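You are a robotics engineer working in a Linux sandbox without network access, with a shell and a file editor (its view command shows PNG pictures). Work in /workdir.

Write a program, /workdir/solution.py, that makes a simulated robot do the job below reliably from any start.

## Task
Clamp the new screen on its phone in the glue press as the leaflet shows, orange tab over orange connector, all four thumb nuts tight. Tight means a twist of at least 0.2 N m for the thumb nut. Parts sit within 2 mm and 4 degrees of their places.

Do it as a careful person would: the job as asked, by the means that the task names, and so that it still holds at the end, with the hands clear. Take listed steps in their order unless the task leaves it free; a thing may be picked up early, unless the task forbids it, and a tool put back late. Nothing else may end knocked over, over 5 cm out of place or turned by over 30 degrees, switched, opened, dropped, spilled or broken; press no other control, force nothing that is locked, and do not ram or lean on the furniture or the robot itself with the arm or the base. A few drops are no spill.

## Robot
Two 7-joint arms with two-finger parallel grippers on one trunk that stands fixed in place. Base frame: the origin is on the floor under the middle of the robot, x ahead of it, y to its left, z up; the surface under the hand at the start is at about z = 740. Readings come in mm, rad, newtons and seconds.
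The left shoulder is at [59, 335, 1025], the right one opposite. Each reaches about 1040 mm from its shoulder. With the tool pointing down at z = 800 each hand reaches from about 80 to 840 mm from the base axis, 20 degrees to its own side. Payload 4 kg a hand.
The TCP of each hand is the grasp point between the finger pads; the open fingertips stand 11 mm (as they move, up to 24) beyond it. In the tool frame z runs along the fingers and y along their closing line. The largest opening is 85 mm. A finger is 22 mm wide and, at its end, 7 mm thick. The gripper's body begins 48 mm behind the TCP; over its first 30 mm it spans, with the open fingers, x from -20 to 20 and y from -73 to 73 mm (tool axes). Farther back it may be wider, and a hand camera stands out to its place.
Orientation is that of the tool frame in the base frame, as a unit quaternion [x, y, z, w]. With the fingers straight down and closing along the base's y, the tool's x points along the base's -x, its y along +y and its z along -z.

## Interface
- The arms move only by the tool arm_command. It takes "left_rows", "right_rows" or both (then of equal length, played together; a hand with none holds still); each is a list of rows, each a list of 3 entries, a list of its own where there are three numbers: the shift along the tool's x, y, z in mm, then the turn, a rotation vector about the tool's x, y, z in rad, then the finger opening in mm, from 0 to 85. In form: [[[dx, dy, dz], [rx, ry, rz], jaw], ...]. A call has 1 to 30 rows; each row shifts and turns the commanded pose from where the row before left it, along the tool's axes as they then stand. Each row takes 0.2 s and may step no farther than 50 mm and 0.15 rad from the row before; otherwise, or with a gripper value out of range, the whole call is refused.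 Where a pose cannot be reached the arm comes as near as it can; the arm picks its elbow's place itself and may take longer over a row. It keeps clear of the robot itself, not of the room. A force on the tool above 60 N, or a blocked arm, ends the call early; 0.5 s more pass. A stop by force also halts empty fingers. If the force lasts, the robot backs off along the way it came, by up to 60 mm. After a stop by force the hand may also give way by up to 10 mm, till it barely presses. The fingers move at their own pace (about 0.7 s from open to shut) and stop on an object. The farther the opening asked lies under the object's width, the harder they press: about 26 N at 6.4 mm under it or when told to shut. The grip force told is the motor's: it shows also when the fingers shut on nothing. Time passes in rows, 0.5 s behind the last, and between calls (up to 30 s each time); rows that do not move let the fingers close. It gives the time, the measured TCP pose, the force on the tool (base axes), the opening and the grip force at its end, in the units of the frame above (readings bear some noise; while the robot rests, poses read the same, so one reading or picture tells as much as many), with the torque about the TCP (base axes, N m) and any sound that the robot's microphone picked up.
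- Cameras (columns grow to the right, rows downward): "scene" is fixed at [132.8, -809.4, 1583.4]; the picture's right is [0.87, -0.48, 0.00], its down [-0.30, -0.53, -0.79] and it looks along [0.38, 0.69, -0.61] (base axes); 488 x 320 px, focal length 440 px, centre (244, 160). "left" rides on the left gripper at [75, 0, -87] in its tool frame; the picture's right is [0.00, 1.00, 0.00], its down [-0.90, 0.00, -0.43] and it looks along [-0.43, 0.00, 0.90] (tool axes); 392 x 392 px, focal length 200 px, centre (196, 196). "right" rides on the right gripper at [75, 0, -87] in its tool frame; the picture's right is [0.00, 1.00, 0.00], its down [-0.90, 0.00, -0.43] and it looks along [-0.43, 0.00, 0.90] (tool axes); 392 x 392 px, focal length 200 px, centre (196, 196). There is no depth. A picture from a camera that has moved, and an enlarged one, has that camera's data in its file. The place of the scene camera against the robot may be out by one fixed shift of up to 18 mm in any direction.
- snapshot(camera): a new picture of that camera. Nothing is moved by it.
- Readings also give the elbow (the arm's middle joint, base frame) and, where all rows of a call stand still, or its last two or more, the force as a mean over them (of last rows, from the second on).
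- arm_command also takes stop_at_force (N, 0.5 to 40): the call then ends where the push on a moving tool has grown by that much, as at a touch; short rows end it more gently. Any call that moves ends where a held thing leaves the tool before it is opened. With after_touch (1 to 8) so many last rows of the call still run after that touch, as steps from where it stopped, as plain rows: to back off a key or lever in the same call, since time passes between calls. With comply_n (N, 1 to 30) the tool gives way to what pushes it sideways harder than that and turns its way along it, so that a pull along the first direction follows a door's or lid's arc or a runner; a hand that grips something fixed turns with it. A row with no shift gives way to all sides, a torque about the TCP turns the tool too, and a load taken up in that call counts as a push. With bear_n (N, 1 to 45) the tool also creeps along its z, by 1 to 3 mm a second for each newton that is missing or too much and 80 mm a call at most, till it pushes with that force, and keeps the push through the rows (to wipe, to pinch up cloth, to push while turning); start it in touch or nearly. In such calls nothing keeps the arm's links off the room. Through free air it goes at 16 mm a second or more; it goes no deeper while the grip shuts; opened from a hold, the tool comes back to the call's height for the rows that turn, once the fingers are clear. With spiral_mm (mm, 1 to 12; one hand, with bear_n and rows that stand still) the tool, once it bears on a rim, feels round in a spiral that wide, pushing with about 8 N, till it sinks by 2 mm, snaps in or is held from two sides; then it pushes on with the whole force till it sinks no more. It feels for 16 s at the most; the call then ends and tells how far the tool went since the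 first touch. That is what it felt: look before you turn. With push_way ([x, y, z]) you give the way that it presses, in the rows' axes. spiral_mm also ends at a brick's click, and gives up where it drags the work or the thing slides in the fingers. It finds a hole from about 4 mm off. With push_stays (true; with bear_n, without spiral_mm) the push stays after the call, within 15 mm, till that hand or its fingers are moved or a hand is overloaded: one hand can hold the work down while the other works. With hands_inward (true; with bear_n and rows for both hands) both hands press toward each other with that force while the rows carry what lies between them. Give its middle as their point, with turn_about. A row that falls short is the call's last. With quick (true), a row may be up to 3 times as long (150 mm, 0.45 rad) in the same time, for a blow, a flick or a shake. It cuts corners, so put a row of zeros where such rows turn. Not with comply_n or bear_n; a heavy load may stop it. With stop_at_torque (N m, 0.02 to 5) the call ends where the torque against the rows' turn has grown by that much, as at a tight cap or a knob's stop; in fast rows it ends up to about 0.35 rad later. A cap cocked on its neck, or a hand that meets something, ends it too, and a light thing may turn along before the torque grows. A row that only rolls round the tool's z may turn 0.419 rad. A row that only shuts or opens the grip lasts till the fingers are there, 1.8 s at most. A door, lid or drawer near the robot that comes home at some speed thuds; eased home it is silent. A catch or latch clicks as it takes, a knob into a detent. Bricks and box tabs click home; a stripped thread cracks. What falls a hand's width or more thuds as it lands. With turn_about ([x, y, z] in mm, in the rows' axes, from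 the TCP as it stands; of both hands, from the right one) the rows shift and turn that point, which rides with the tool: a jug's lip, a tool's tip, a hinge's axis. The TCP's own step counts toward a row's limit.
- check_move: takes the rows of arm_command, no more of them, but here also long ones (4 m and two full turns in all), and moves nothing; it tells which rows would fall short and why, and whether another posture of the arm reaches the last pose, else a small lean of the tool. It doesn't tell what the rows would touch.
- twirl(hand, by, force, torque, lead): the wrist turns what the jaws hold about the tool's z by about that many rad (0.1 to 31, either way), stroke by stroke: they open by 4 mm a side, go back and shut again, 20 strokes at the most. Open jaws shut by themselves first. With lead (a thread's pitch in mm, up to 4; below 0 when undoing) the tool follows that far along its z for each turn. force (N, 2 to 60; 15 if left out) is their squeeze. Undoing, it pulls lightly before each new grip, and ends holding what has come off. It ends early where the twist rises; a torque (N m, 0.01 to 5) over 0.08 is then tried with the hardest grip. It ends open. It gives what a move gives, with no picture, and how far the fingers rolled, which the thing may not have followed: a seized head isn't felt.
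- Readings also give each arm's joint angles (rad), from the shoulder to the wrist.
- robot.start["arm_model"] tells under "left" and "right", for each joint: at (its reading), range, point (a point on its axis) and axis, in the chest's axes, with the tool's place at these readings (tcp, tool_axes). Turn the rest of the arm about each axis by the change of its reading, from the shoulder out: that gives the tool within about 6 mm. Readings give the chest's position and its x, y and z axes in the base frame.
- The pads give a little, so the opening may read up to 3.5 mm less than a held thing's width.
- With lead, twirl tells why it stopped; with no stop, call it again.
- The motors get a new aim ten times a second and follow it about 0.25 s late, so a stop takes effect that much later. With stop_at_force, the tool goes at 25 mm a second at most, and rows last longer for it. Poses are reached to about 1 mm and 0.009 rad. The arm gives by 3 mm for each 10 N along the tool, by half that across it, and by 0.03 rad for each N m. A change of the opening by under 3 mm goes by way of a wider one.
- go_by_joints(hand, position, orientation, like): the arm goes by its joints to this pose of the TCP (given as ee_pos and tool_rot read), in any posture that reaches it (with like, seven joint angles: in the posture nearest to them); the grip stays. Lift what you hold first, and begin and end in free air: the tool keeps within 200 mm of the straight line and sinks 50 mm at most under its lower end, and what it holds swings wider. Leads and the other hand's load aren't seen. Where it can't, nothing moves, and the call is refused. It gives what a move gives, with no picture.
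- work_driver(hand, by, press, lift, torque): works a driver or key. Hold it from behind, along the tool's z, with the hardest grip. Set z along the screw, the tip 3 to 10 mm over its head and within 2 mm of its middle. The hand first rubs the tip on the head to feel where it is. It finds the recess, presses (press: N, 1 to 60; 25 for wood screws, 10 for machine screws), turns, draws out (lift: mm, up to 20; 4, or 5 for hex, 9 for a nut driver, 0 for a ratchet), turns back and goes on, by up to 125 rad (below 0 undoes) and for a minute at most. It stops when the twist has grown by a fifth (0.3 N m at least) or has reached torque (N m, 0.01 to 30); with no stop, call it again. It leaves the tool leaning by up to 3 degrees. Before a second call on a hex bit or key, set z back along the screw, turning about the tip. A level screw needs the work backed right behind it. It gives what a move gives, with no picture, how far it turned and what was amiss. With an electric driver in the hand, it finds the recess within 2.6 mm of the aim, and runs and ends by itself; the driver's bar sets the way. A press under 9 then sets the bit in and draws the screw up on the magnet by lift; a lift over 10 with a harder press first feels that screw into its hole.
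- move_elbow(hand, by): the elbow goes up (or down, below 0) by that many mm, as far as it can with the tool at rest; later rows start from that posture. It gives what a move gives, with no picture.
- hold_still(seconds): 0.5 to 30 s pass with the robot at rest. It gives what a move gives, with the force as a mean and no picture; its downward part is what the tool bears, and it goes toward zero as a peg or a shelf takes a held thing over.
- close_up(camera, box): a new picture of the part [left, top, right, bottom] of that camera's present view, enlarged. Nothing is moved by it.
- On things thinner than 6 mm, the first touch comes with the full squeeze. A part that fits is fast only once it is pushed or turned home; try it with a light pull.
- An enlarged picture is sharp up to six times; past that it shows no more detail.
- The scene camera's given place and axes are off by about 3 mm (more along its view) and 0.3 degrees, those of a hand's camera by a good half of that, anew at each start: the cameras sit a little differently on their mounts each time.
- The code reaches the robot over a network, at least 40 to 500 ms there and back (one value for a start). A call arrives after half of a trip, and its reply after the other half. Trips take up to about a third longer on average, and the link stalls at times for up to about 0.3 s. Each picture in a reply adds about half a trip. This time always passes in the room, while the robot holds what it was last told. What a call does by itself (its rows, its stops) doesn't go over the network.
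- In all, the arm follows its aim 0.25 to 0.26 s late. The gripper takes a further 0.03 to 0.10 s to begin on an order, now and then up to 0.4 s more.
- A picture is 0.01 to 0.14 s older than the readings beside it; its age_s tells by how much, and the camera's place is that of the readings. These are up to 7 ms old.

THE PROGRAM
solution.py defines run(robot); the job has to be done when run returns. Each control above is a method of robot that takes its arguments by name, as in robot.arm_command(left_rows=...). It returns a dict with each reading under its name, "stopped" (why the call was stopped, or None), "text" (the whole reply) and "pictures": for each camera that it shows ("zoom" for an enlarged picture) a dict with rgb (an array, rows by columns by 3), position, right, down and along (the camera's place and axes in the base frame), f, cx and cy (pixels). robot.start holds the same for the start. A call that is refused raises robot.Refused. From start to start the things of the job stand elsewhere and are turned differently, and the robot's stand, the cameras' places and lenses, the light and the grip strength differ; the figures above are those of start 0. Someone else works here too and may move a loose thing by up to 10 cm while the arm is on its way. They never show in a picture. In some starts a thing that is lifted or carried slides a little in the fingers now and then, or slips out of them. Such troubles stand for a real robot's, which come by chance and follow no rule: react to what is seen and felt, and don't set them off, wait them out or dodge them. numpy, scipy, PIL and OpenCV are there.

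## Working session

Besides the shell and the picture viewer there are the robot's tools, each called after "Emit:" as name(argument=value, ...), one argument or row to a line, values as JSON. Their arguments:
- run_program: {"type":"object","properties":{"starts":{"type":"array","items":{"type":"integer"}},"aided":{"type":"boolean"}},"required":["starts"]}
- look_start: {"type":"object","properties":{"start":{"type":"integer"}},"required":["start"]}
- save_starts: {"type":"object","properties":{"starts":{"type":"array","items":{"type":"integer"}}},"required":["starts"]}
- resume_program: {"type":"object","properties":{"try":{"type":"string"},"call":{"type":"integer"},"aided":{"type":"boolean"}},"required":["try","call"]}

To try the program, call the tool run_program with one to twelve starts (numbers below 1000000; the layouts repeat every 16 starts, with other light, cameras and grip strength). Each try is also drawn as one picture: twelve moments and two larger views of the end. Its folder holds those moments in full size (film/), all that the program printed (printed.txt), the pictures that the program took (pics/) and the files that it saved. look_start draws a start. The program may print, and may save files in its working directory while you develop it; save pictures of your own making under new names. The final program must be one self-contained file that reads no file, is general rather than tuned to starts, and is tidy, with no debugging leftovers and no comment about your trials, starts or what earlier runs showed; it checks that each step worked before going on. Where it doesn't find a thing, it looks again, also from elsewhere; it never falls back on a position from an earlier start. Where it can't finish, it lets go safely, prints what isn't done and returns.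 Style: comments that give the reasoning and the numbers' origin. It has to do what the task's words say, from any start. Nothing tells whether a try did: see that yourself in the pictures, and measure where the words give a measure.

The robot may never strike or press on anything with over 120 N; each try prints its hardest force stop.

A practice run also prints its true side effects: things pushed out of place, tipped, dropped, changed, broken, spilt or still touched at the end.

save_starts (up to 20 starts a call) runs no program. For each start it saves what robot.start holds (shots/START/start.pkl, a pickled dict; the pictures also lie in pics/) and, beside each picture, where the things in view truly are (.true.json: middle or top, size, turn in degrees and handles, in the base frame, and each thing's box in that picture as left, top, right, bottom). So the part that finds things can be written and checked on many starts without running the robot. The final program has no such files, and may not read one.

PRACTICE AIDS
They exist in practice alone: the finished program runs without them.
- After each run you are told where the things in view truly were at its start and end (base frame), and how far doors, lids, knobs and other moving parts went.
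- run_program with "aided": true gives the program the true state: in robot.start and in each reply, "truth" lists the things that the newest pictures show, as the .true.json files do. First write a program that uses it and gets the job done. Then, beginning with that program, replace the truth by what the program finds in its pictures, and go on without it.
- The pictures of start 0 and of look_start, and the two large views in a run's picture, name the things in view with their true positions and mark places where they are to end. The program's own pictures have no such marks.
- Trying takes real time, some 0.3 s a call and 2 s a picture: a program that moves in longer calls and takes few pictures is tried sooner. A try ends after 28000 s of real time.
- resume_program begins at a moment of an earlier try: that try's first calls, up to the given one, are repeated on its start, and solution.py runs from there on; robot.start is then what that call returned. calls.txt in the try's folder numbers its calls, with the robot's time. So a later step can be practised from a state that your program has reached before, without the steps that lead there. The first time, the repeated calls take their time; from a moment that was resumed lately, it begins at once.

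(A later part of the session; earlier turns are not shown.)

```bash
cd /workdir; sed -n 330,620p dev/p5_job.py; cat dev/hooks.py
```

```text
        """Lets the screen go over the phone: the fingertips stop on the rim, so it drops the last
        2 mm. Returns the goal, as set right by a new look at the phone."""
        plan = self.take(SCREEN, goal)
        self.look_at_phone(plan)
        plan.goal = self.on_layer(PHONE, SCREEN_LEVEL)
        self.bring_over(plan, 14)  # there its edges are still seen apart from the phone's
        plan.arm.feel(raised(plan.goal, 4) @ plan.hold)
        plan.arm.touch_down(8)
        self.check_grip(plan.arm, SCREEN)
        self.line_up(plan, self.height_over_goal(plan) + 0.4, tolerance=0.22)
        self.let_go(plan)
        return plan.goal

    def look_at_phone(self, plan):
        """The phone has some play in the mould, and may have shifted since it was last seen."""
        arm, phone = plan.arm, self.layer(PHONE)
        beside = level_pose(-70 * np.sign(plan.hold[0, 0])) @ plan.hold
        self.travel(arm, plan.goal @ beside, hang=plan.hold[2, 3] + 14)
        view = arm.look(phone.corners())
        view.hide(Part(SCREEN, view.tool @ inverse(plan.hold)).corners(3))
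        pose, share = fit(PHONE, [view], phone.pose, AT_REST, 3)
        # This look is from farther off than the first, so it counts only if it differs clearly.
        if share > SEEN and phone.astray(pose) > 0.4:
            phone.pose = pose

    def look_at_screen(self, arm, screen, goal):
        """How far the screen on the phone lies from its place."""
        arm.jaw = SCREEN.grip + FINGER_ROOM - 2
        above = arm.within_reach(tool_pose(goal[:3, 3] + 36 * UP, yaw_of(goal) + np.pi))
        if apart(arm.pose, above) > 30:
            self.travel(arm, above)
        arm.move(above)
        view = arm.look(Part(SCREEN, goal).corners(screen.astray(goal) + 6))
        level = level_pose(*screen.pose[:2, 3], goal[2, 3] + 0.5, yaw_of(screen.pose))
        screen.pose, _ = fit(SCREEN, [view], level, (5, 5, 0.1, 1e-3, 1e-3, 0.06), 8)
        if fit(TAB, [view], screen.pose, (1, 1, 0.1, 1e-3, 1e-3, 0.01), 3)[1] < SEEN:
            raise Trouble('the screen is not seen on the phone')
        return screen.astray(goal)

    def seated(self, arm, goal):
        """Feels at two opposite corners whether an edge of the screen rides on the phone's rim,
        which is 1.3 mm high."""
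        top = raised(goal, SCREEN.size[2])
        arm.set_jaw(0)
        for corner in ((36, 12, 0), (-36, -12, 0)):
            height = self.touch(arm, carry(top, corner), yaw_of(goal) + np.pi)
            arm.rise(5)
            if height > top[2, 3] + 0.7:
                return False
        return True

    def coax_screen(self, arm, goal, astray, depth):
        """Pushes the screen's sides in turn to so far inside their places. The shut fingertips
        are held just higher than a seated screen, so they meet only an edge on the rim."""
        arm.set_jaw(0)
        touching = np.add(np.divide(SCREEN.size[:2], 2), (FINGER_HALF_WIDTH, FINGER_THICKNESS))
        # The long sides are pushed near their middles, as the studs stand beside their ends.
        pushes = [((x, 0), (0, y)) for y in (1, -1) for x in (20, -20)]
        for start, outward in pushes + [((0, 0), (x, 0)) for x in (1, -1)]:
            spots = [(*(start + outward * (touching + gap)), SCREEN.size[2] + 0.1)
                     for gap in (astray + 2.5, -depth)]
            outside, inside = [fingertip_at(arm, spot, yaw_of(goal) + np.pi)
                               for spot in carry(goal, spots)]
            if not arm.feel(raised(outside, 7)) and not arm.feel(outside, step=2, force=3):
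                arm.settle(outside, [(0, 0, 0)], 0.3)
                arm.feel(inside, step=1.5, force=3)
            arm.rise(7)

    def clear_round_press(self, plate):
        """Sets aside the small parts that would be hard to get at once the plate is on."""
        for part in [part for part in self.bench.loose if part.kind.round]:
            if plate.beside(part.pose[:3, 3])[0] < 45:
                spot = self.bench.free_spot(part.kind)
                now, later = [best_plan(self.bench, self.arms, part, spot, obstacles=more)
                              for more in ([], [plate])]
                if now and (later is None or later.cost > now.cost + 1):
                    self.set_aside(part)

    # ---- The nuts ------------------------------------------------------------------------------

    def start_nut(self, stud):
        """Sets a nut on a stud and turns it until it has taken the thread. Returns the nut."""
        goal = self.bench.on_press(STUD_HEIGHT, stud)
        plan = self.take(NUT, goal)
        arm = plan.arm
        self.bring_over(plan, 2)
        for offset in RETRIES:
            # The stud's tip centres the nut, so it is lined up while it is still clear of that.
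            self.line_up(plan, 3.5, offset)
            arm.touch_down(self.height_over_goal(plan) + 3)
            self.check_grip(arm, NUT)
            turn = arm.turning(goal, min(arm.free_turn(goal), 2.5), 0.1)
            arm.play([np.zeros(6)] * 2 + turn, bear_n=4, push_way=list(-arm.pose[2, :3]))
            if self.holds_fast(arm):
                break
            arm.rise(5 - self.height_over_goal(plan))
            self.measure_hold(plan)
        else:
            raise Trouble('a thumb nut does not take the thread')
        arm.set_jaw(NUT.grip + FINGER_ROOM)
        self.carrying = None
        plan.part.pose = raised(goal, min(self.height_over_goal(plan), 0))
        self.bench.place(plan.part)
        return plan.part

    def holds_fast(self, arm):
        """A nut that is on the thread stays down under a light pull."""
        height = arm.pose[2, 3]
        held = arm.feel(raised(arm.aim, 12), step=1, force=7 + max(arm.force[2], 0))
        self.check_grip(arm, NUT)
        return held and arm.pose[2, 3] < height + 2.5

    def turning_grip(self, nut):
        """The arm, lean and range of rolls that give the longest strokes about a nut's axis."""
        choices = []
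        for arm, lean in product(self.arms, (0, WORKING_LEAN)):
            height = tip_reach(NUT.grip) * np.cos(lean) + FINGER_HALF_WIDTH * np.sin(lean)
            hold = tool_pose((0, 0, height), 0, (0, lean, 0))
            rolls = [roll for roll in np.linspace(LEAST_ROLL + 0.01, MOST_ROLL - 0.01, 53)
                     if awkwardness(arm, rolled(arm, nut.pose, hold, roll) @ hold) < 1]
            if rolls:
                merit = np.ptp(rolls) + 0.05 * (arm is self.active) - 0.1 * lean
                choices.append((merit, arm, hold, max(rolls), np.ptp(rolls)))
        if not choices:
            raise Trouble('a stud is out of reach')
        return max(choices, key=lambda choice: choice[0])[1:]

    def work_nut(self, nut, stroke, longest, total):
        """Turns a nut in strokes of at most the longest angle, until stroke(arm, sweep) says that
        it is done or the total angle is used up. Tells which."""
        arm, hold, first, sweep = self.turning_grip(nut)
        if sweep > longest:
            first, sweep = first - (sweep - longest) / 2, longest
        self.use(arm)
        arm.jaw = NUT.grip + FINGER_ROOM
        self.travel(arm, rolled(arm, nut.pose, hold, first) @ hold)
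        if arm.feel(rolled(arm, nut.pose, hold, first) @ hold):
            raise Trouble('the fingers do not get round a thumb nut')
        lowest = self.bench.on_press(NUT_LEVEL)[2, 3]
        for _ in range(int(total / sweep) + 1):
            if first - arm.roll > 0.1:
                arm.play(arm.turning(nut.pose, arm.roll - first, ROW_ROLL))
            arm.settle(rolled(arm, nut.pose, hold, first) @ hold, [(0, 0, 0)], 0.5)
            done = stroke(arm, sweep)
            sunk = PITCH * (first - arm.roll) / (2 * np.pi)
            nut.pose = raised(nut.pose, max(-sunk, lowest - nut.pose[2, 3]))
            arm.set_jaw(NUT.grip + FINGER_ROOM)
            if done:
                return True
        return False

    def grip_nut(self, arm, nut, opening):
        arm.set_jaw(opening)
        if not arm.grips(NUT):
            self.bench.placed.remove(nut)
            raise Trouble('a thumb nut is no longer on its stud')

    def run_down(self, nut):
        """Spins a nut down until it is snug, and looks whether it has got to its buffer."""
        def stroke(arm, sweep):
            self.grip_nut(arm, nut, NUT.grip - 6)
            return arm.play(arm.turning(nut.pose, sweep, ROW_ROLL), stop_at_torque=SNUG)

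        seat = raised(nut.pose, self.bench.on_press(NUT_LEVEL)[2, 3] - nut.pose[2, 3])
        for _ in range(4):
            # The thread above a buffer is some 7 turns long.
            if not self.work_nut(nut, stroke, 2 * np.pi, total=9 * 2 * np.pi):
                raise Trouble('a thumb nut turns without getting snug')
            self.active.rise(NUT.size[2] + 6)
            view = self.active.look(nut.corners(8))
            pose, share = fit(NUT, [view], nut.pose, (0.3, 0.3, 4, 1e-3, 1e-3, 0), 3)
            if share > SEEN and pose[2, 3] < seat[2, 3] + 2.5:
                nut.pose = seat
                return
        raise Trouble('a thumb nut does not get down to its buffer')

    def tighten(self, nut):
        """Turns a snug nut on in small steps, reading the torque at rest after each. It grows by
        about 0.04 N m a step."""
        def stroke(arm, sweep):
            self.grip_nut(arm, nut, 0)  # the hardest grip
            readings = []
            for row in arm.turning(nut.pose, sweep, 0.07):
                arm.play([row])
                readings.append(arm.torque[2])
                if len(readings) >= 3:
                    twists.append(np.mean(readings[-3:]))
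                    if twists[-1] >= TIGHT and min(readings[-2:]) > ENOUGH:
                        return True
            return False

        twists = [0.0]
        # Weak fingers may slip short of TIGHT; then ENOUGH has to have been read again and again.
        if not self.work_nut(nut, stroke, 1.5, total=4) and sorted(twists)[-6] < ENOUGH:
            self.run_down(nut)
            raise Trouble('a thumb nut is not tight')

    # ---- The whole -----------------------------------------------------------------------------

    def layer(self, kind):
        return next(part for part in self.bench.placed if part.kind is kind)

    def on_layer(self, kind, level):
        """The place for a layer, aimed at the one below it as that was seen to lie."""
        below, press = self.layer(kind).pose, self.bench.press.pose
        turn = np.pi * (below[:2, 0] @ press[:2, 0] < 0)  # the mould may lie either way round
        return level_pose(*below[:2, 3], press[2, 3] + level, yaw_of(below) + turn)

    def steps(self):
        """The leaflet's steps, as (what is done, how)."""
        on_press = self.bench.on_press
        yield 'look the bench over', self.get_bearings
        yield 'put the mould into the press', lambda: self.put(MOULD, on_press(0), GUIDE_HEIGHT)
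        yield 'put the phone into the mould', lambda: self.put(
            PHONE, self.on_layer(MOULD, PHONE_LEVEL), MOULD.size[2] - MOULD_FLOOR)
        yield 'lay the screen on the phone', self.put_screen
        yield 'lay the pad on the screen', lambda: self.put(
            PAD, self.on_layer(SCREEN, PAD_LEVEL), 0)
        yield 'make room round the press', lambda: self.clear_round_press(
            Part(PLATE, on_press(PLATE_LEVEL)))
        yield 'put the plate on the studs', lambda: self.put(
            PLATE, on_press(PLATE_LEVEL), STUD_HEIGHT - PLATE_LEVEL)
        # The studs farthest from the right arm come first, while there is a choice of parts.
        studs = sorted(STUDS, key=lambda stud: (-stud[1], stud[0]))
        for stud in studs:
            yield 'put the buffers on the studs', lambda stud=stud: self.put(
                BUFFER, on_press(BUFFER_LEVEL, stud), STUD_HEIGHT - BUFFER_LEVEL)
        for stud in studs:
            yield 'set the nuts on the studs', lambda stud=stud: self.nut_on(stud)
        # Crosswise and in rounds, so that the plate presses evenly. The last round makes sure
        # that no nut has been eased by the tightening of the others.
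        for name, action in (('run the nuts down', self.run_down), ('tighten the nuts', self.tighten),
                             ('check the nuts', self.tighten)):
            for stud in STUDS:
                yield name, lambda action=action, stud=stud: action(self.nut_on(stud))

    def nut_on(self, stud):
        """The nut on a stud; if there is none, one is set on first."""
        for part in self.bench.placed:
            if part.kind is NUT and apart(part.pose, self.bench.on_press(0, stud)) < 5:
                return part
        return self.start_nut(stud)

    def free_hand(self):
        """Sets down on the bench what the hand still holds, and opens it."""
        arm, plan, self.carrying = self.active, self.carrying, None
        if plan and arm.width > arm.jaw + 3:
            spot = self.bench.free_spot(plan.part.kind)
            tool = rolled(arm, spot, plan.hold, np.pi) @ plan.hold
            self.travel(arm, tool)
            arm.feel(raised(tool, -5), step=3, force=4)
        if arm:
            arm.set_jaw(arm.width + FINGER_ROOM - 2)

    def attempt(self, name, step):
        """Does a step, looking the bench over anew after each mishap. Tells whether it is done."""
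        for failures in range(10):
            try:
                if failures:
                    self.free_hand()
                    if self.bench.room is not None and (self.bench.loose or self.bench.missing()):
                        self.look_again()
                step()
                return True
            except (Trouble, self.robot.Refused) as trouble:
                print(f'{name}: {trouble}')
        return False

    def withdraw(self):
        self.free_hand()
        for arm in self.arms:
            self.park(arm)


def run(robot):
    job = Job(robot)
    steps = list(job.steps())
    while steps and job.attempt(*steps[0]):
        steps.pop(0)
    try:
        job.withdraw()
    except (Trouble, robot.Refused) as trouble:
        print(f'The hands may not be clear: {trouble}')
    if steps:
        print('Not done: ' + '; '.join(dict.fromkeys(name for name, _ in steps)))
    else:
        print('The screen is clamped on its phone, with all four thumb nuts tight.')

# ================= development hooks (never in the final file) =================
import pickle, time as _time, traceback, os, base64
np.set_printoptions(precision=2, suppress=True, linewidth=200)
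DEV = dict(calls=0, t=0.0, step='', log=[], t0=_time.time())
import builtins
_LOG = open('log.txt', 'w')
def lg(*a): builtins.print(*a, file=_LOG, flush=True)
def print(*a):
    lg(*a); builtins.print(f"[{DEV['calls']}]", str(a[0])[:95] if len(a) == 1 and not str(a[0]).startswith('Trace') else ' '.join(map(str, a)))
def _sh(p): return f'{p[:3,3]} yaw {np.degrees(yaw_of(p)):.2f} tilt {np.degrees(p[:2,2])}'
class _Robot:
    def __init__(s, r): s.r = r; s.start = r.start; s.Refused = r.Refused
    def __getattr__(s, n):
        f = getattr(s.r, n)
        def g(**k):
            DEV['calls'] += 1
            rep = f(**k)
            if 'time_s' in rep: DEV['t'] = rep['time_s']
            if n not in ('close_up', 'snapshot'):
                h = k.get('hand') or ('left' if 'left_rows' in k else 'right')
                o = {a: b for a, b in k.items() if not a.endswith('rows')}
                rows = k.get(h + '_rows', [])
                st = rep['stopped']
                if VERBOSE or (st and 'as much as was asked' not in st) or n != 'arm_command':
                    lg(f"    #{DEV['calls']} t{DEV['t']:.1f} {n[:6]} {h[0]} n{len(rows)} {o} p{np.array(rep[h+'_ee_pos'])} w{rep[h+'_grip_width']} g{rep[h+'_grip_force']} F{np.array(rep[h+'_contact_force'])} T{np.array(rep[h+'_wrist_torque'])} el{np.round(rep[h+'_elbow'])} q7 {rep[h+'_joint angles'][6]}", (st or '')[:110], {a: b for a, b in rep.items() if not a.startswith(('left', 'right', 'chest', 'time_s', 'text', 'stopped', 'pictures', 'truth'))} or '')
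            return rep
        return g
_follow = Arm.follow_aim
def follow_aim(self, changes, cut):
    a = self.aim
    for c in changes: a = nudged(a, c)
    if VERBOSE > 1: lg('        err', self.pose[:3, 3] - a[:3, 3], change_between(a, self.pose)[3:] * 1e3)
    _follow(self, changes, cut)
Arm.follow_aim = follow_aim
_close_up = Arm.close_up
def close_up(self, box):
    v = _close_up(self, box); v.n = DEV['calls']; v.hand = self.name
    return v
Arm.close_up = close_up
_fit = fit
def fit(kind, views, guess, spread, reach=7.0):
    pose, share = _fit(kind, views, guess, spread, reach)
    if VERBOSE or share < 0.7: lg(f"   fit {kind.name} v{[v.n for v in views]} {_sh(pose)} share {share:.2f} moved {change_between(guess,pose)[:3]}")
    DEV['log'].append(dict(step=DEV['step'], kind=kind.name, views=[v.n for v in views], guess=guess, spread=spread, reach=reach, pose=pose, share=share))
    for v in views:
        if not getattr(v, 'saved', False):
            v.saved = True
            DEV.setdefault('views', {})[v.n] = dict(rgb=np.round(v.rgb * v.camera.level).astype(np.uint8), level=v.camera.level, focus=v.focus, centre=v.centre, stated=v.stated_tool, hidden=np.packbits(v.hidden), opening=v.opening, hand=v.hand)
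    return pose, share
_best_plan = best_plan
def best_plan(bench, arms, part, goal, start=None, obstacles=()):
    p = _best_plan(bench, arms, part, goal, start, obstacles)
    if (VERBOSE or p is None) and start is None: lg('   plan', part.kind.name, part.pose[:2,3], p and f'{p.arm.name} cost {p.cost:.2f} lean {np.degrees(np.linalg.norm(lean_of(p.hold))):.0f} hold {p.hold[:3,3]} rolls {p.arm.roll_at(part.pose@p.hold):.2f} {p.arm.roll_at(p.goal@p.hold):.2f}')
    return p
_touch = Job.touch
def touch(self, arm, spot, heading):
    h = _touch(self, arm, spot, heading); lg('   touched', round(h - spot[2], 2)); return h
Job.touch = touch
_KINDS = {k.name: k for k in (PRESS, BOARD, *NEEDED)}
def _state(job):
    b = job.bench; pk = lambda p: p and (p.kind.name, p.pose)
    d = {k: v for k, v in vars(job).items() if k not in ('robot', 'arms', 'left', 'right', 'bench', 'active', 'carrying')}
    return dict(job=d, table=b.table, press=pk(b.press), board=pk(b.board), loose=[pk(p) for p in b.loose], placed=[pk(p) for p in b.placed],
                room=None if b.room is None else np.clip(b.room, -100, 100)[::2, ::2].astype(np.int8), bare=None if b.bare is None else np.clip(b.bare, -100, 120)[::2, ::2].astype(np.int8),
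                active=job.active and job.active.name, arms=[dict(jaw=a.jaw, cam=dict(vars(a.camera)), lens={k: (v[:, :1, :1] if k == 'rgb' else v) for k, v in a.lens.items()}) for a in job.arms], calls=DEV['calls'])
def _restore(job, s):
    b = job.bench; up = lambda p: p and Part(_KINDS[p[0]], p[1])
    vars(job).update(s['job']); b.table = s['table']; b.press = up(s['press']); b.board = up(s['board']); b.loose = [up(p) for p in s['loose']]; b.placed = [up(p) for p in s['placed']]
    big = lambda m: None if m is None else np.kron(m, np.ones((2, 2)))
    b.room, b.bare = big(s['room']), big(s['bare'])
    job.active = s['active'] and getattr(job, s['active'])
    for a, d in zip(job.arms, s['arms']): a.jaw = d['jaw']; vars(a.camera).update(d['cam'])
    DEV['calls'] = s['calls']
_steps = Job.steps
STATES = {}
def _dump(job):
    pickle.dump(dict(log=DEV['log'], views=DEV.get('views', {}), states=STATES, cams={a.name: dict(vars(a.camera)) for a in job.arms}), open('log.pkl', 'wb'))
def steps(self):
    DEV['job'] = self
    if RESUME: _restore(self, RESUME[1])
    for i, (name, step) in enumerate(_steps(self)):
        if RESUME and i < RESUME[0]: continue
        if i > UNTIL: return
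        def wrapped_step(i=i, name=name, step=step):
            DEV['step'] = f'{i} {name}'; STATES.setdefault(i, _state(self))
            lg(f"== {i} {name} call {DEV['calls']} t {DEV['t']:.0f} real {_time.time()-DEV['t0']:.0f} cpu {_time.process_time():.0f}")
            try:
                r = step()
            except Trouble as e:
                lg('  TROUBLE', e, 'call', DEV['calls']); raise
            STATES[i + 1] = _state(self)
            if i == 0:
                lg('  table', round(self.bench.table, 2), 'mounts', [change_between(NOMINAL_MOUNT, a.camera.mount) * [1, 1, 1, 1e3, 1e3, 1e3] for a in self.arms], 'wall', self.left.wall)
                for p in self.bench.parts: lg('  ', p.kind.name, _sh(p.pose))
            elif self.bench.placed and i < 15: lg('   ->', self.bench.placed[-1].kind.name, change_between(self.bench.press.pose, self.bench.placed[-1].pose)[:3], _sh(self.bench.placed[-1].pose))
            return r
        yield name, wrapped_step
Job.steps = steps
_run = run
def run(robot):
    if RESUME and 'left' not in robot.start.get('pictures', {}):
        robot.start['pictures'] = {n: dict(d['lens'], rgb=np.zeros((392, 392, 3))) for n, d in zip(('left', 'right'), RESUME[1]['arms'])}
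    try:
        _run(_Robot(robot))
    except Exception:
        print(traceback.format_exc()[-1500:])
    finally:
        print(f"END call {DEV['calls']} t {DEV['t']:.0f} real {_time.time()-DEV['t0']:.0f}")
        if 'job' in DEV: _dump(DEV['job'])
```

```bash
cd /workdir; ls runs | tail -30; for s in 35 39 45; do echo "--- $s"; grep -n "TROUBLE\|^==" runs/017_start$s/log.txt | cut -c1-120 | sed -n 1,40p; done; cat dev/lg.py; cat dev/off.py
```

```text
013_start0
014_start1
014_start13
014_start3
014_start5
015_start3
016_start16
016_start18
016_start20
016_start21
016_start22
016_start23
016_start24
016_start25
016_start26
016_start29
016_start30
016_start31
017_start32
017_start33
017_start35
017_start36
017_start37
017_start38
017_start39
017_start40
017_start43
017_start44
017_start45
017_start46
--- 35
1:== 0 look the bench over call 0 t 0 real 0 cpu 1
57:== 1 put the mould into the press call 27 t 59 real 182 cpu 27
111:== 2 put the phone into the mould call 75 t 147 real 292 cpu 32
126:  TROUBLE the left arm was stopped in row 7 (left hand): the held thing left the tool; the commanded pose is now the
200:== 2 put the phone into the mould call 98 t 189 real 389 cpu 73
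201:  TROUBLE no phone is found call 98
224:== 2 put the phone into the mould call 109 t 233 real 448 cpu 91
256:== 3 lay the screen on the phone call 134 t 290 real 509 cpu 94
285:  TROUBLE the screen is not in the fingers call 158
317:== 3 lay the screen on the phone call 170 t 346 real 606 cpu 116
403:== 4 lay the pad on the screen call 248 t 494 real 742 cpu 118
426:== 5 make room round the press call 266 t 521 real 773 cpu 120
430:== 6 put the plate on the studs call 266 t 521 real 774 cpu 121
465:== 7 put the buffers on the studs call 296 t 568 real 825 cpu 124
566:  TROUBLE the rubber buffer does not go into its place call 390
684:== 7 put the buffers on the studs call 406 t 720 real 1041 cpu 148
752:== 8 put the buffers on the studs call 465 t 817 real 1148 cpu 154
791:== 9 put the buffers on the studs call 497 t 865 real 1207 cpu 159
799:  TROUBLE the rubber buffer is no longer where it was call 501
846:== 9 put the buffers on the studs call 512 t 890 real 1243 cpu 170
889:== 10 put the buffers on the studs call 547 t 954 real 1308 cpu 175
923:== 11 set the nuts on the studs call 576 t 998 real 1357 cpu 177
953:== 12 set the nuts on the studs call 598 t 1045 real 1410 cpu 181
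985:== 13 set the nuts on the studs call 623 t 1094 real 1466 cpu 185
1012:== 14 set the nuts on the studs call 644 t 1136 real 1515 cpu 188
1043:== 15 run the nuts down call 670 t 1188 real 1579 cpu 190
1103:== 16 run the nuts down call 729 t 1319 real 1732 cpu 191
1160:== 17 run the nuts down call 785 t 1447 real 1878 cpu 192
1217:== 18 run the nuts down call 841 t 1573 real 2019 cpu 193
1263:== 19 tighten the nuts call 886 t 1688 real 2145 cpu 194
1279:== 20 tighten the nuts call 901 t 1708 real 2174 cpu 194
1297:== 21 tighten the nuts call 918 t 1729 real 2213 cpu 195
1308:== 22 tighten the nuts call 928 t 1743 real 2234 cpu 195
1323:== 23 check the nuts call 942 t 1761 real 2260 cpu 195
1339:== 24 check the nuts call 957 t 1780 real 2290 cpu 195
1353:== 25 check the nuts call 970 t 1798 real 2308 cpu 195
1374:== 26 check the nuts call 990 t 1822 real 2333 cpu 196
--- 39
1:== 0 look the bench over call 0 t 0 real 1 cpu 1
66:== 1 put the mould into the press call 28 t 56 real 217 cpu 40
98:== 2 put the phone into the mould call 55 t 119 real 285 cpu 43
129:== 3 lay the screen on the phone call 81 t 151 real 330 cpu 45
581:  TROUBLE the screen does not drop into the phone call 516
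624:== 3 lay the screen on the phone call 528 t 670 real 881 cpu 80
708:== 4 lay the pad on the screen call 604 t 800 real 994 cpu 82
740:== 5 make room round the press call 631 t 829 real 1029 cpu 84
744:== 6 put the plate on the studs call 631 t 829 real 1032 cpu 87
779:== 7 put the buffers on the studs call 660 t 873 real 1079 cpu 89
832:== 8 put the buffers on the studs call 705 t 927 real 1149 cpu 95
947:  TROUBLE the rubber buffer does not go into its place call 813
1015:== 8 put the buffers on the studs call 829 t 1053 real 1321 cpu 110
1071:== 9 put the buffers on the studs call 877 t 1113 real 1388 cpu 113
1116:== 10 put the buffers on the studs call 915 t 1158 real 1440 cpu 116
1149:== 11 set the nuts on the studs call 942 t 1189 real 1478 cpu 118
1179:== 12 set the nuts on the studs call 964 t 1229 real 1524 cpu 122
1209:== 13 set the nuts on the studs call 987 t 1270 real 1574 cpu 125
1241:== 14 set the nuts on the studs call 1012 t 1316 real 1629 cpu 129
1266:== 15 run the nuts down call 1032 t 1351 real 1677 cpu 132
1325:== 16 run the nuts down call 1090 t 1476 real 1818 cpu 133
1382:== 17 run the nuts down call 1146 t 1592 real 1950 cpu 134
1434:== 18 run the nuts down call 1197 t 1702 real 2079 cpu 135
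1483:== 19 tighten the nuts call 1245 t 1819 real 2206 cpu 136
1506:== 20 tighten the nuts call 1267 t 1842 real 2249 cpu 136
1533:== 21 tighten the nuts call 1293 t 1867 real 2284 cpu 137
1555:== 22 tighten the nuts call 1314 t 1889 real 2317 cpu 137
1566:== 23 check the nuts call 1324 t 1903 real 2337 cpu 137
1579:== 24 check the nuts call 1336 t 1917 real 2355 cpu 137
1591:== 25 check the nuts call 1347 t 1931 real 2374 cpu 137
1606:== 26 check the nuts call 1361 t 1945 real 2393 cpu 137
--- 45
1:== 0 look the bench over call 0 t 0 real 1 cpu 1
62:== 1 put the mould into the press call 29 t 56 real 201 cpu 31
84:  TROUBLE the left arm was stopped in row 9 (left hand): the held thing left the tool; the commanded pose is now the 
113:== 1 put the mould into the press call 59 t 127 real 314 cpu 63
140:== 2 put the phone into the mould call 79 t 184 real 369 cpu 67
170:== 3 lay the screen on the phone call 104 t 217 real 415 cpu 69
221:== 4 lay the pad on the screen call 144 t 268 real 483 cpu 73
247:== 5 make room round the press call 165 t 294 real 519 cpu 75
249:== 6 put the plate on the studs call 165 t 294 real 519 cpu 75
282:== 7 put the buffers on the studs call 191 t 329 real 568 cpu 80
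309:== 8 put the buffers on the studs call 210 t 359 real 615 cpu 84
338:== 9 put the buffers on the studs call 231 t 388 real 659 cpu 88
380:== 10 put the buffers on the studs call 267 t 434 real 716 cpu 91
475:  TROUBLE the rubber buffer does not go into its place call 358
516:== 10 put the buffers on the studs call 374 t 546 real 875 cpu 100
539:== 11 set the nuts on the studs call 392 t 577 real 910 cpu 102
567:== 12 set the nuts on the studs call 412 t 614 real 957 cpu 105
579:  TROUBLE the thumb nut has been moved call 417
603:== 12 set the nuts on the studs call 429 t 638 real 992 cpu 111
628:== 13 set the nuts on the studs call 447 t 678 real 1038 cpu 115
651:== 14 set the nuts on the studs call 464 t 711 real 1080 cpu 117
675:== 15 run the nuts down call 482 t 744 real 1119 cpu 120
719:== 16 run the nuts down call 525 t 844 real 1231 cpu 121
767:== 17 run the nuts down call 572 t 947 real 1344 cpu 122
808:== 18 run the nuts down call 612 t 1043 real 1454 cpu 123
847:== 19 tighten the nuts call 650 t 1138 real 1562 cpu 123
866:== 20 tighten the nuts call 668 t 1157 real 1591 cpu 124
888:== 21 tighten the nuts call 689 t 1178 real 1628 cpu 124
900:== 22 tighten the nuts call 700 t 1191 real 1649 cpu 124
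917:== 23 check the nuts call 716 t 1207 real 1676 cpu 124
930:== 24 check the nuts call 728 t 1221 real 1695 cpu 125
946:== 25 check the nuts call 743 t 1236 real 1717 cpu 125
963:== 26 check the nuts call 759 t 1253 real 1745 cpu 125
"""lg.py run from_call to_call [width]: compact log; runs of settle moves are folded"""
import sys,re,glob
f=glob.glob(f'/workdir/runs/{sys.argv[1]}*/log.txt')[0]; a,b=int(sys.argv[2]),int(sys.argv[3]); w=int(sys.argv[4]) if len(sys.argv)>4 else 125
cur=0; n=0; last=''
for l in open(f):
    m=re.match(r'\s+#(\d+)',l)
    if m: cur=int(m[1])
    if not a<=cur<=b: continue
    l=l.strip().replace('arm_co ','').replace(' {}','')
    l=re.sub(r"\{'stop_at_force': ([0-9.]+)\}",lambda m:'f'+m[1][:4],l); l=re.sub(r" el\[[^]]*\] q7 [-0-9.]+",'',l); l=re.sub(r"'push_way': \[[^]]*\]",'',l)
    l=l.replace('stopped in row','ROW'); l=re.sub(r"\((left|right) hand\): the force on the tool changed.*",'',l); l=re.sub(r' t[0-9.]+ ',' ',l,count=1)
    if 'T' not in sys.argv[5:]: l=re.sub(r" T\[[^]]*\]",'',l)
    l=re.sub(' +',' ',l)
    if re.search(r' n1 f3 p',l): n+=1; last=l; continue
    if n: print(f'(settle x{n})',last[:w]); n=0
    print(l[:w])
# offline access to a run's views and states
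import sys,pickle,time,glob; sys.path.insert(0,'/workdir'); sys.path.insert(0,'/workdir/dev')
exec(''.join(open(f'/workdir/dev/{p}.py').read() for p in('p1_model','p2_vision','p3_arm','p4_plan','p5_job')))
from PIL import Image
from mont import mont
np.set_printoptions(precision=2,suppress=True,linewidth=170)
KINDS={k.name:k for k in (PRESS,BOARD,*NEEDED)}
def show(p): return f'{p[:3,3]} yaw {np.degrees(yaw_of(p)):.2f} tilt {np.degrees(p[:2,2])}'
class Run:
    def __init__(s,name):
        s.dir=glob.glob(f'/workdir/runs/{name}*')[0]; s.d=pickle.load(open(s.dir+'/log.pkl','rb')); s.log=s.d['log']; s.states=s.d['states']
        s.cams={}
        for h,c in s.d['cams'].items():
            s.cams[h]=Camera.__new__(Camera); vars(s.cams[h]).update(c)
    def view(s,n):
        d=s.d['views'][n]; v=View.__new__(View); v.camera=s.cams[d['hand']]; v.opening=d['opening']; v.rgb=d['rgb'].astype(np.float32)/np.float32(d['level'])
        v.focus=d['focus']; v.centre=d['centre']; v.stated_tool=d['stated']; v.n=n
        v.hidden=np.unpackbits(d['hidden'])[:v.rgb.shape[0]*v.rgb.shape[1]].reshape(v.rgb.shape[:2]); return v
    def bench(s,i):
        st=s.states[i]; b=Bench(); up=lambda p:p and Part(KINDS[p[0]],p[1])
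        b.table=st['table']; b.press=up(st['press']); b.board=up(st['board']); b.loose=[up(p) for p in st['loose']]; b.placed=[up(p) for p in st['placed']]
        big=lambda m:None if m is None else np.kron(m,np.ones((2,2)))
        b.room,b.bare=big(st['room']),big(st['bare']); return b
    def last_fit(s,n): return [l for l in s.log if l['views'][-1]==n][-1]
def overlay(view,kind=None,pose=None,k=1,gamma=.8):
    im=(255*np.clip(view.rgb*view.camera.level/255,0,1)**gamma).astype(np.uint8)
    im[view.hidden>0]=(im[view.hidden>0]*.8+[40,0,40]).astype(np.uint8)
    im=cv2.resize(im,None,fx=k,fy=k,interpolation=cv2.INTER_CUBIC)
    for e in (kind.edges if kind else []):
        s=sight(e,view,pose,.9)
        for u,m in zip(s.pixels,s.misses(pose)): cv2.circle(im,tuple(int(x) for x in np.round((u+.5)*k-.5)),1,(0,255,0) if abs(m)<.25 else (255,0,0),-1)
    cv2.putText(im,str(view.n),(4,14),0,.5,(255,255,0),1)
    return Image.fromarray(im)
def sheet(run,ns,cols=3,k=1,out='/workdir/pics/m1.png'):
    ims=[]
    for n in ns:
        l=run.last_fit(n); ims.append(overlay(run.view(n),KINDS[l['kind']],l['pose'],k))
    mont(ims,out,cols,1)
if __name__=='__main__' and len(sys.argv)>3 and sys.argv[1]=='sheet':
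    sheet(Run(sys.argv[2]),[int(a) for a in sys.argv[5:]],int(sys.argv[3]),float(sys.argv[4]))
```

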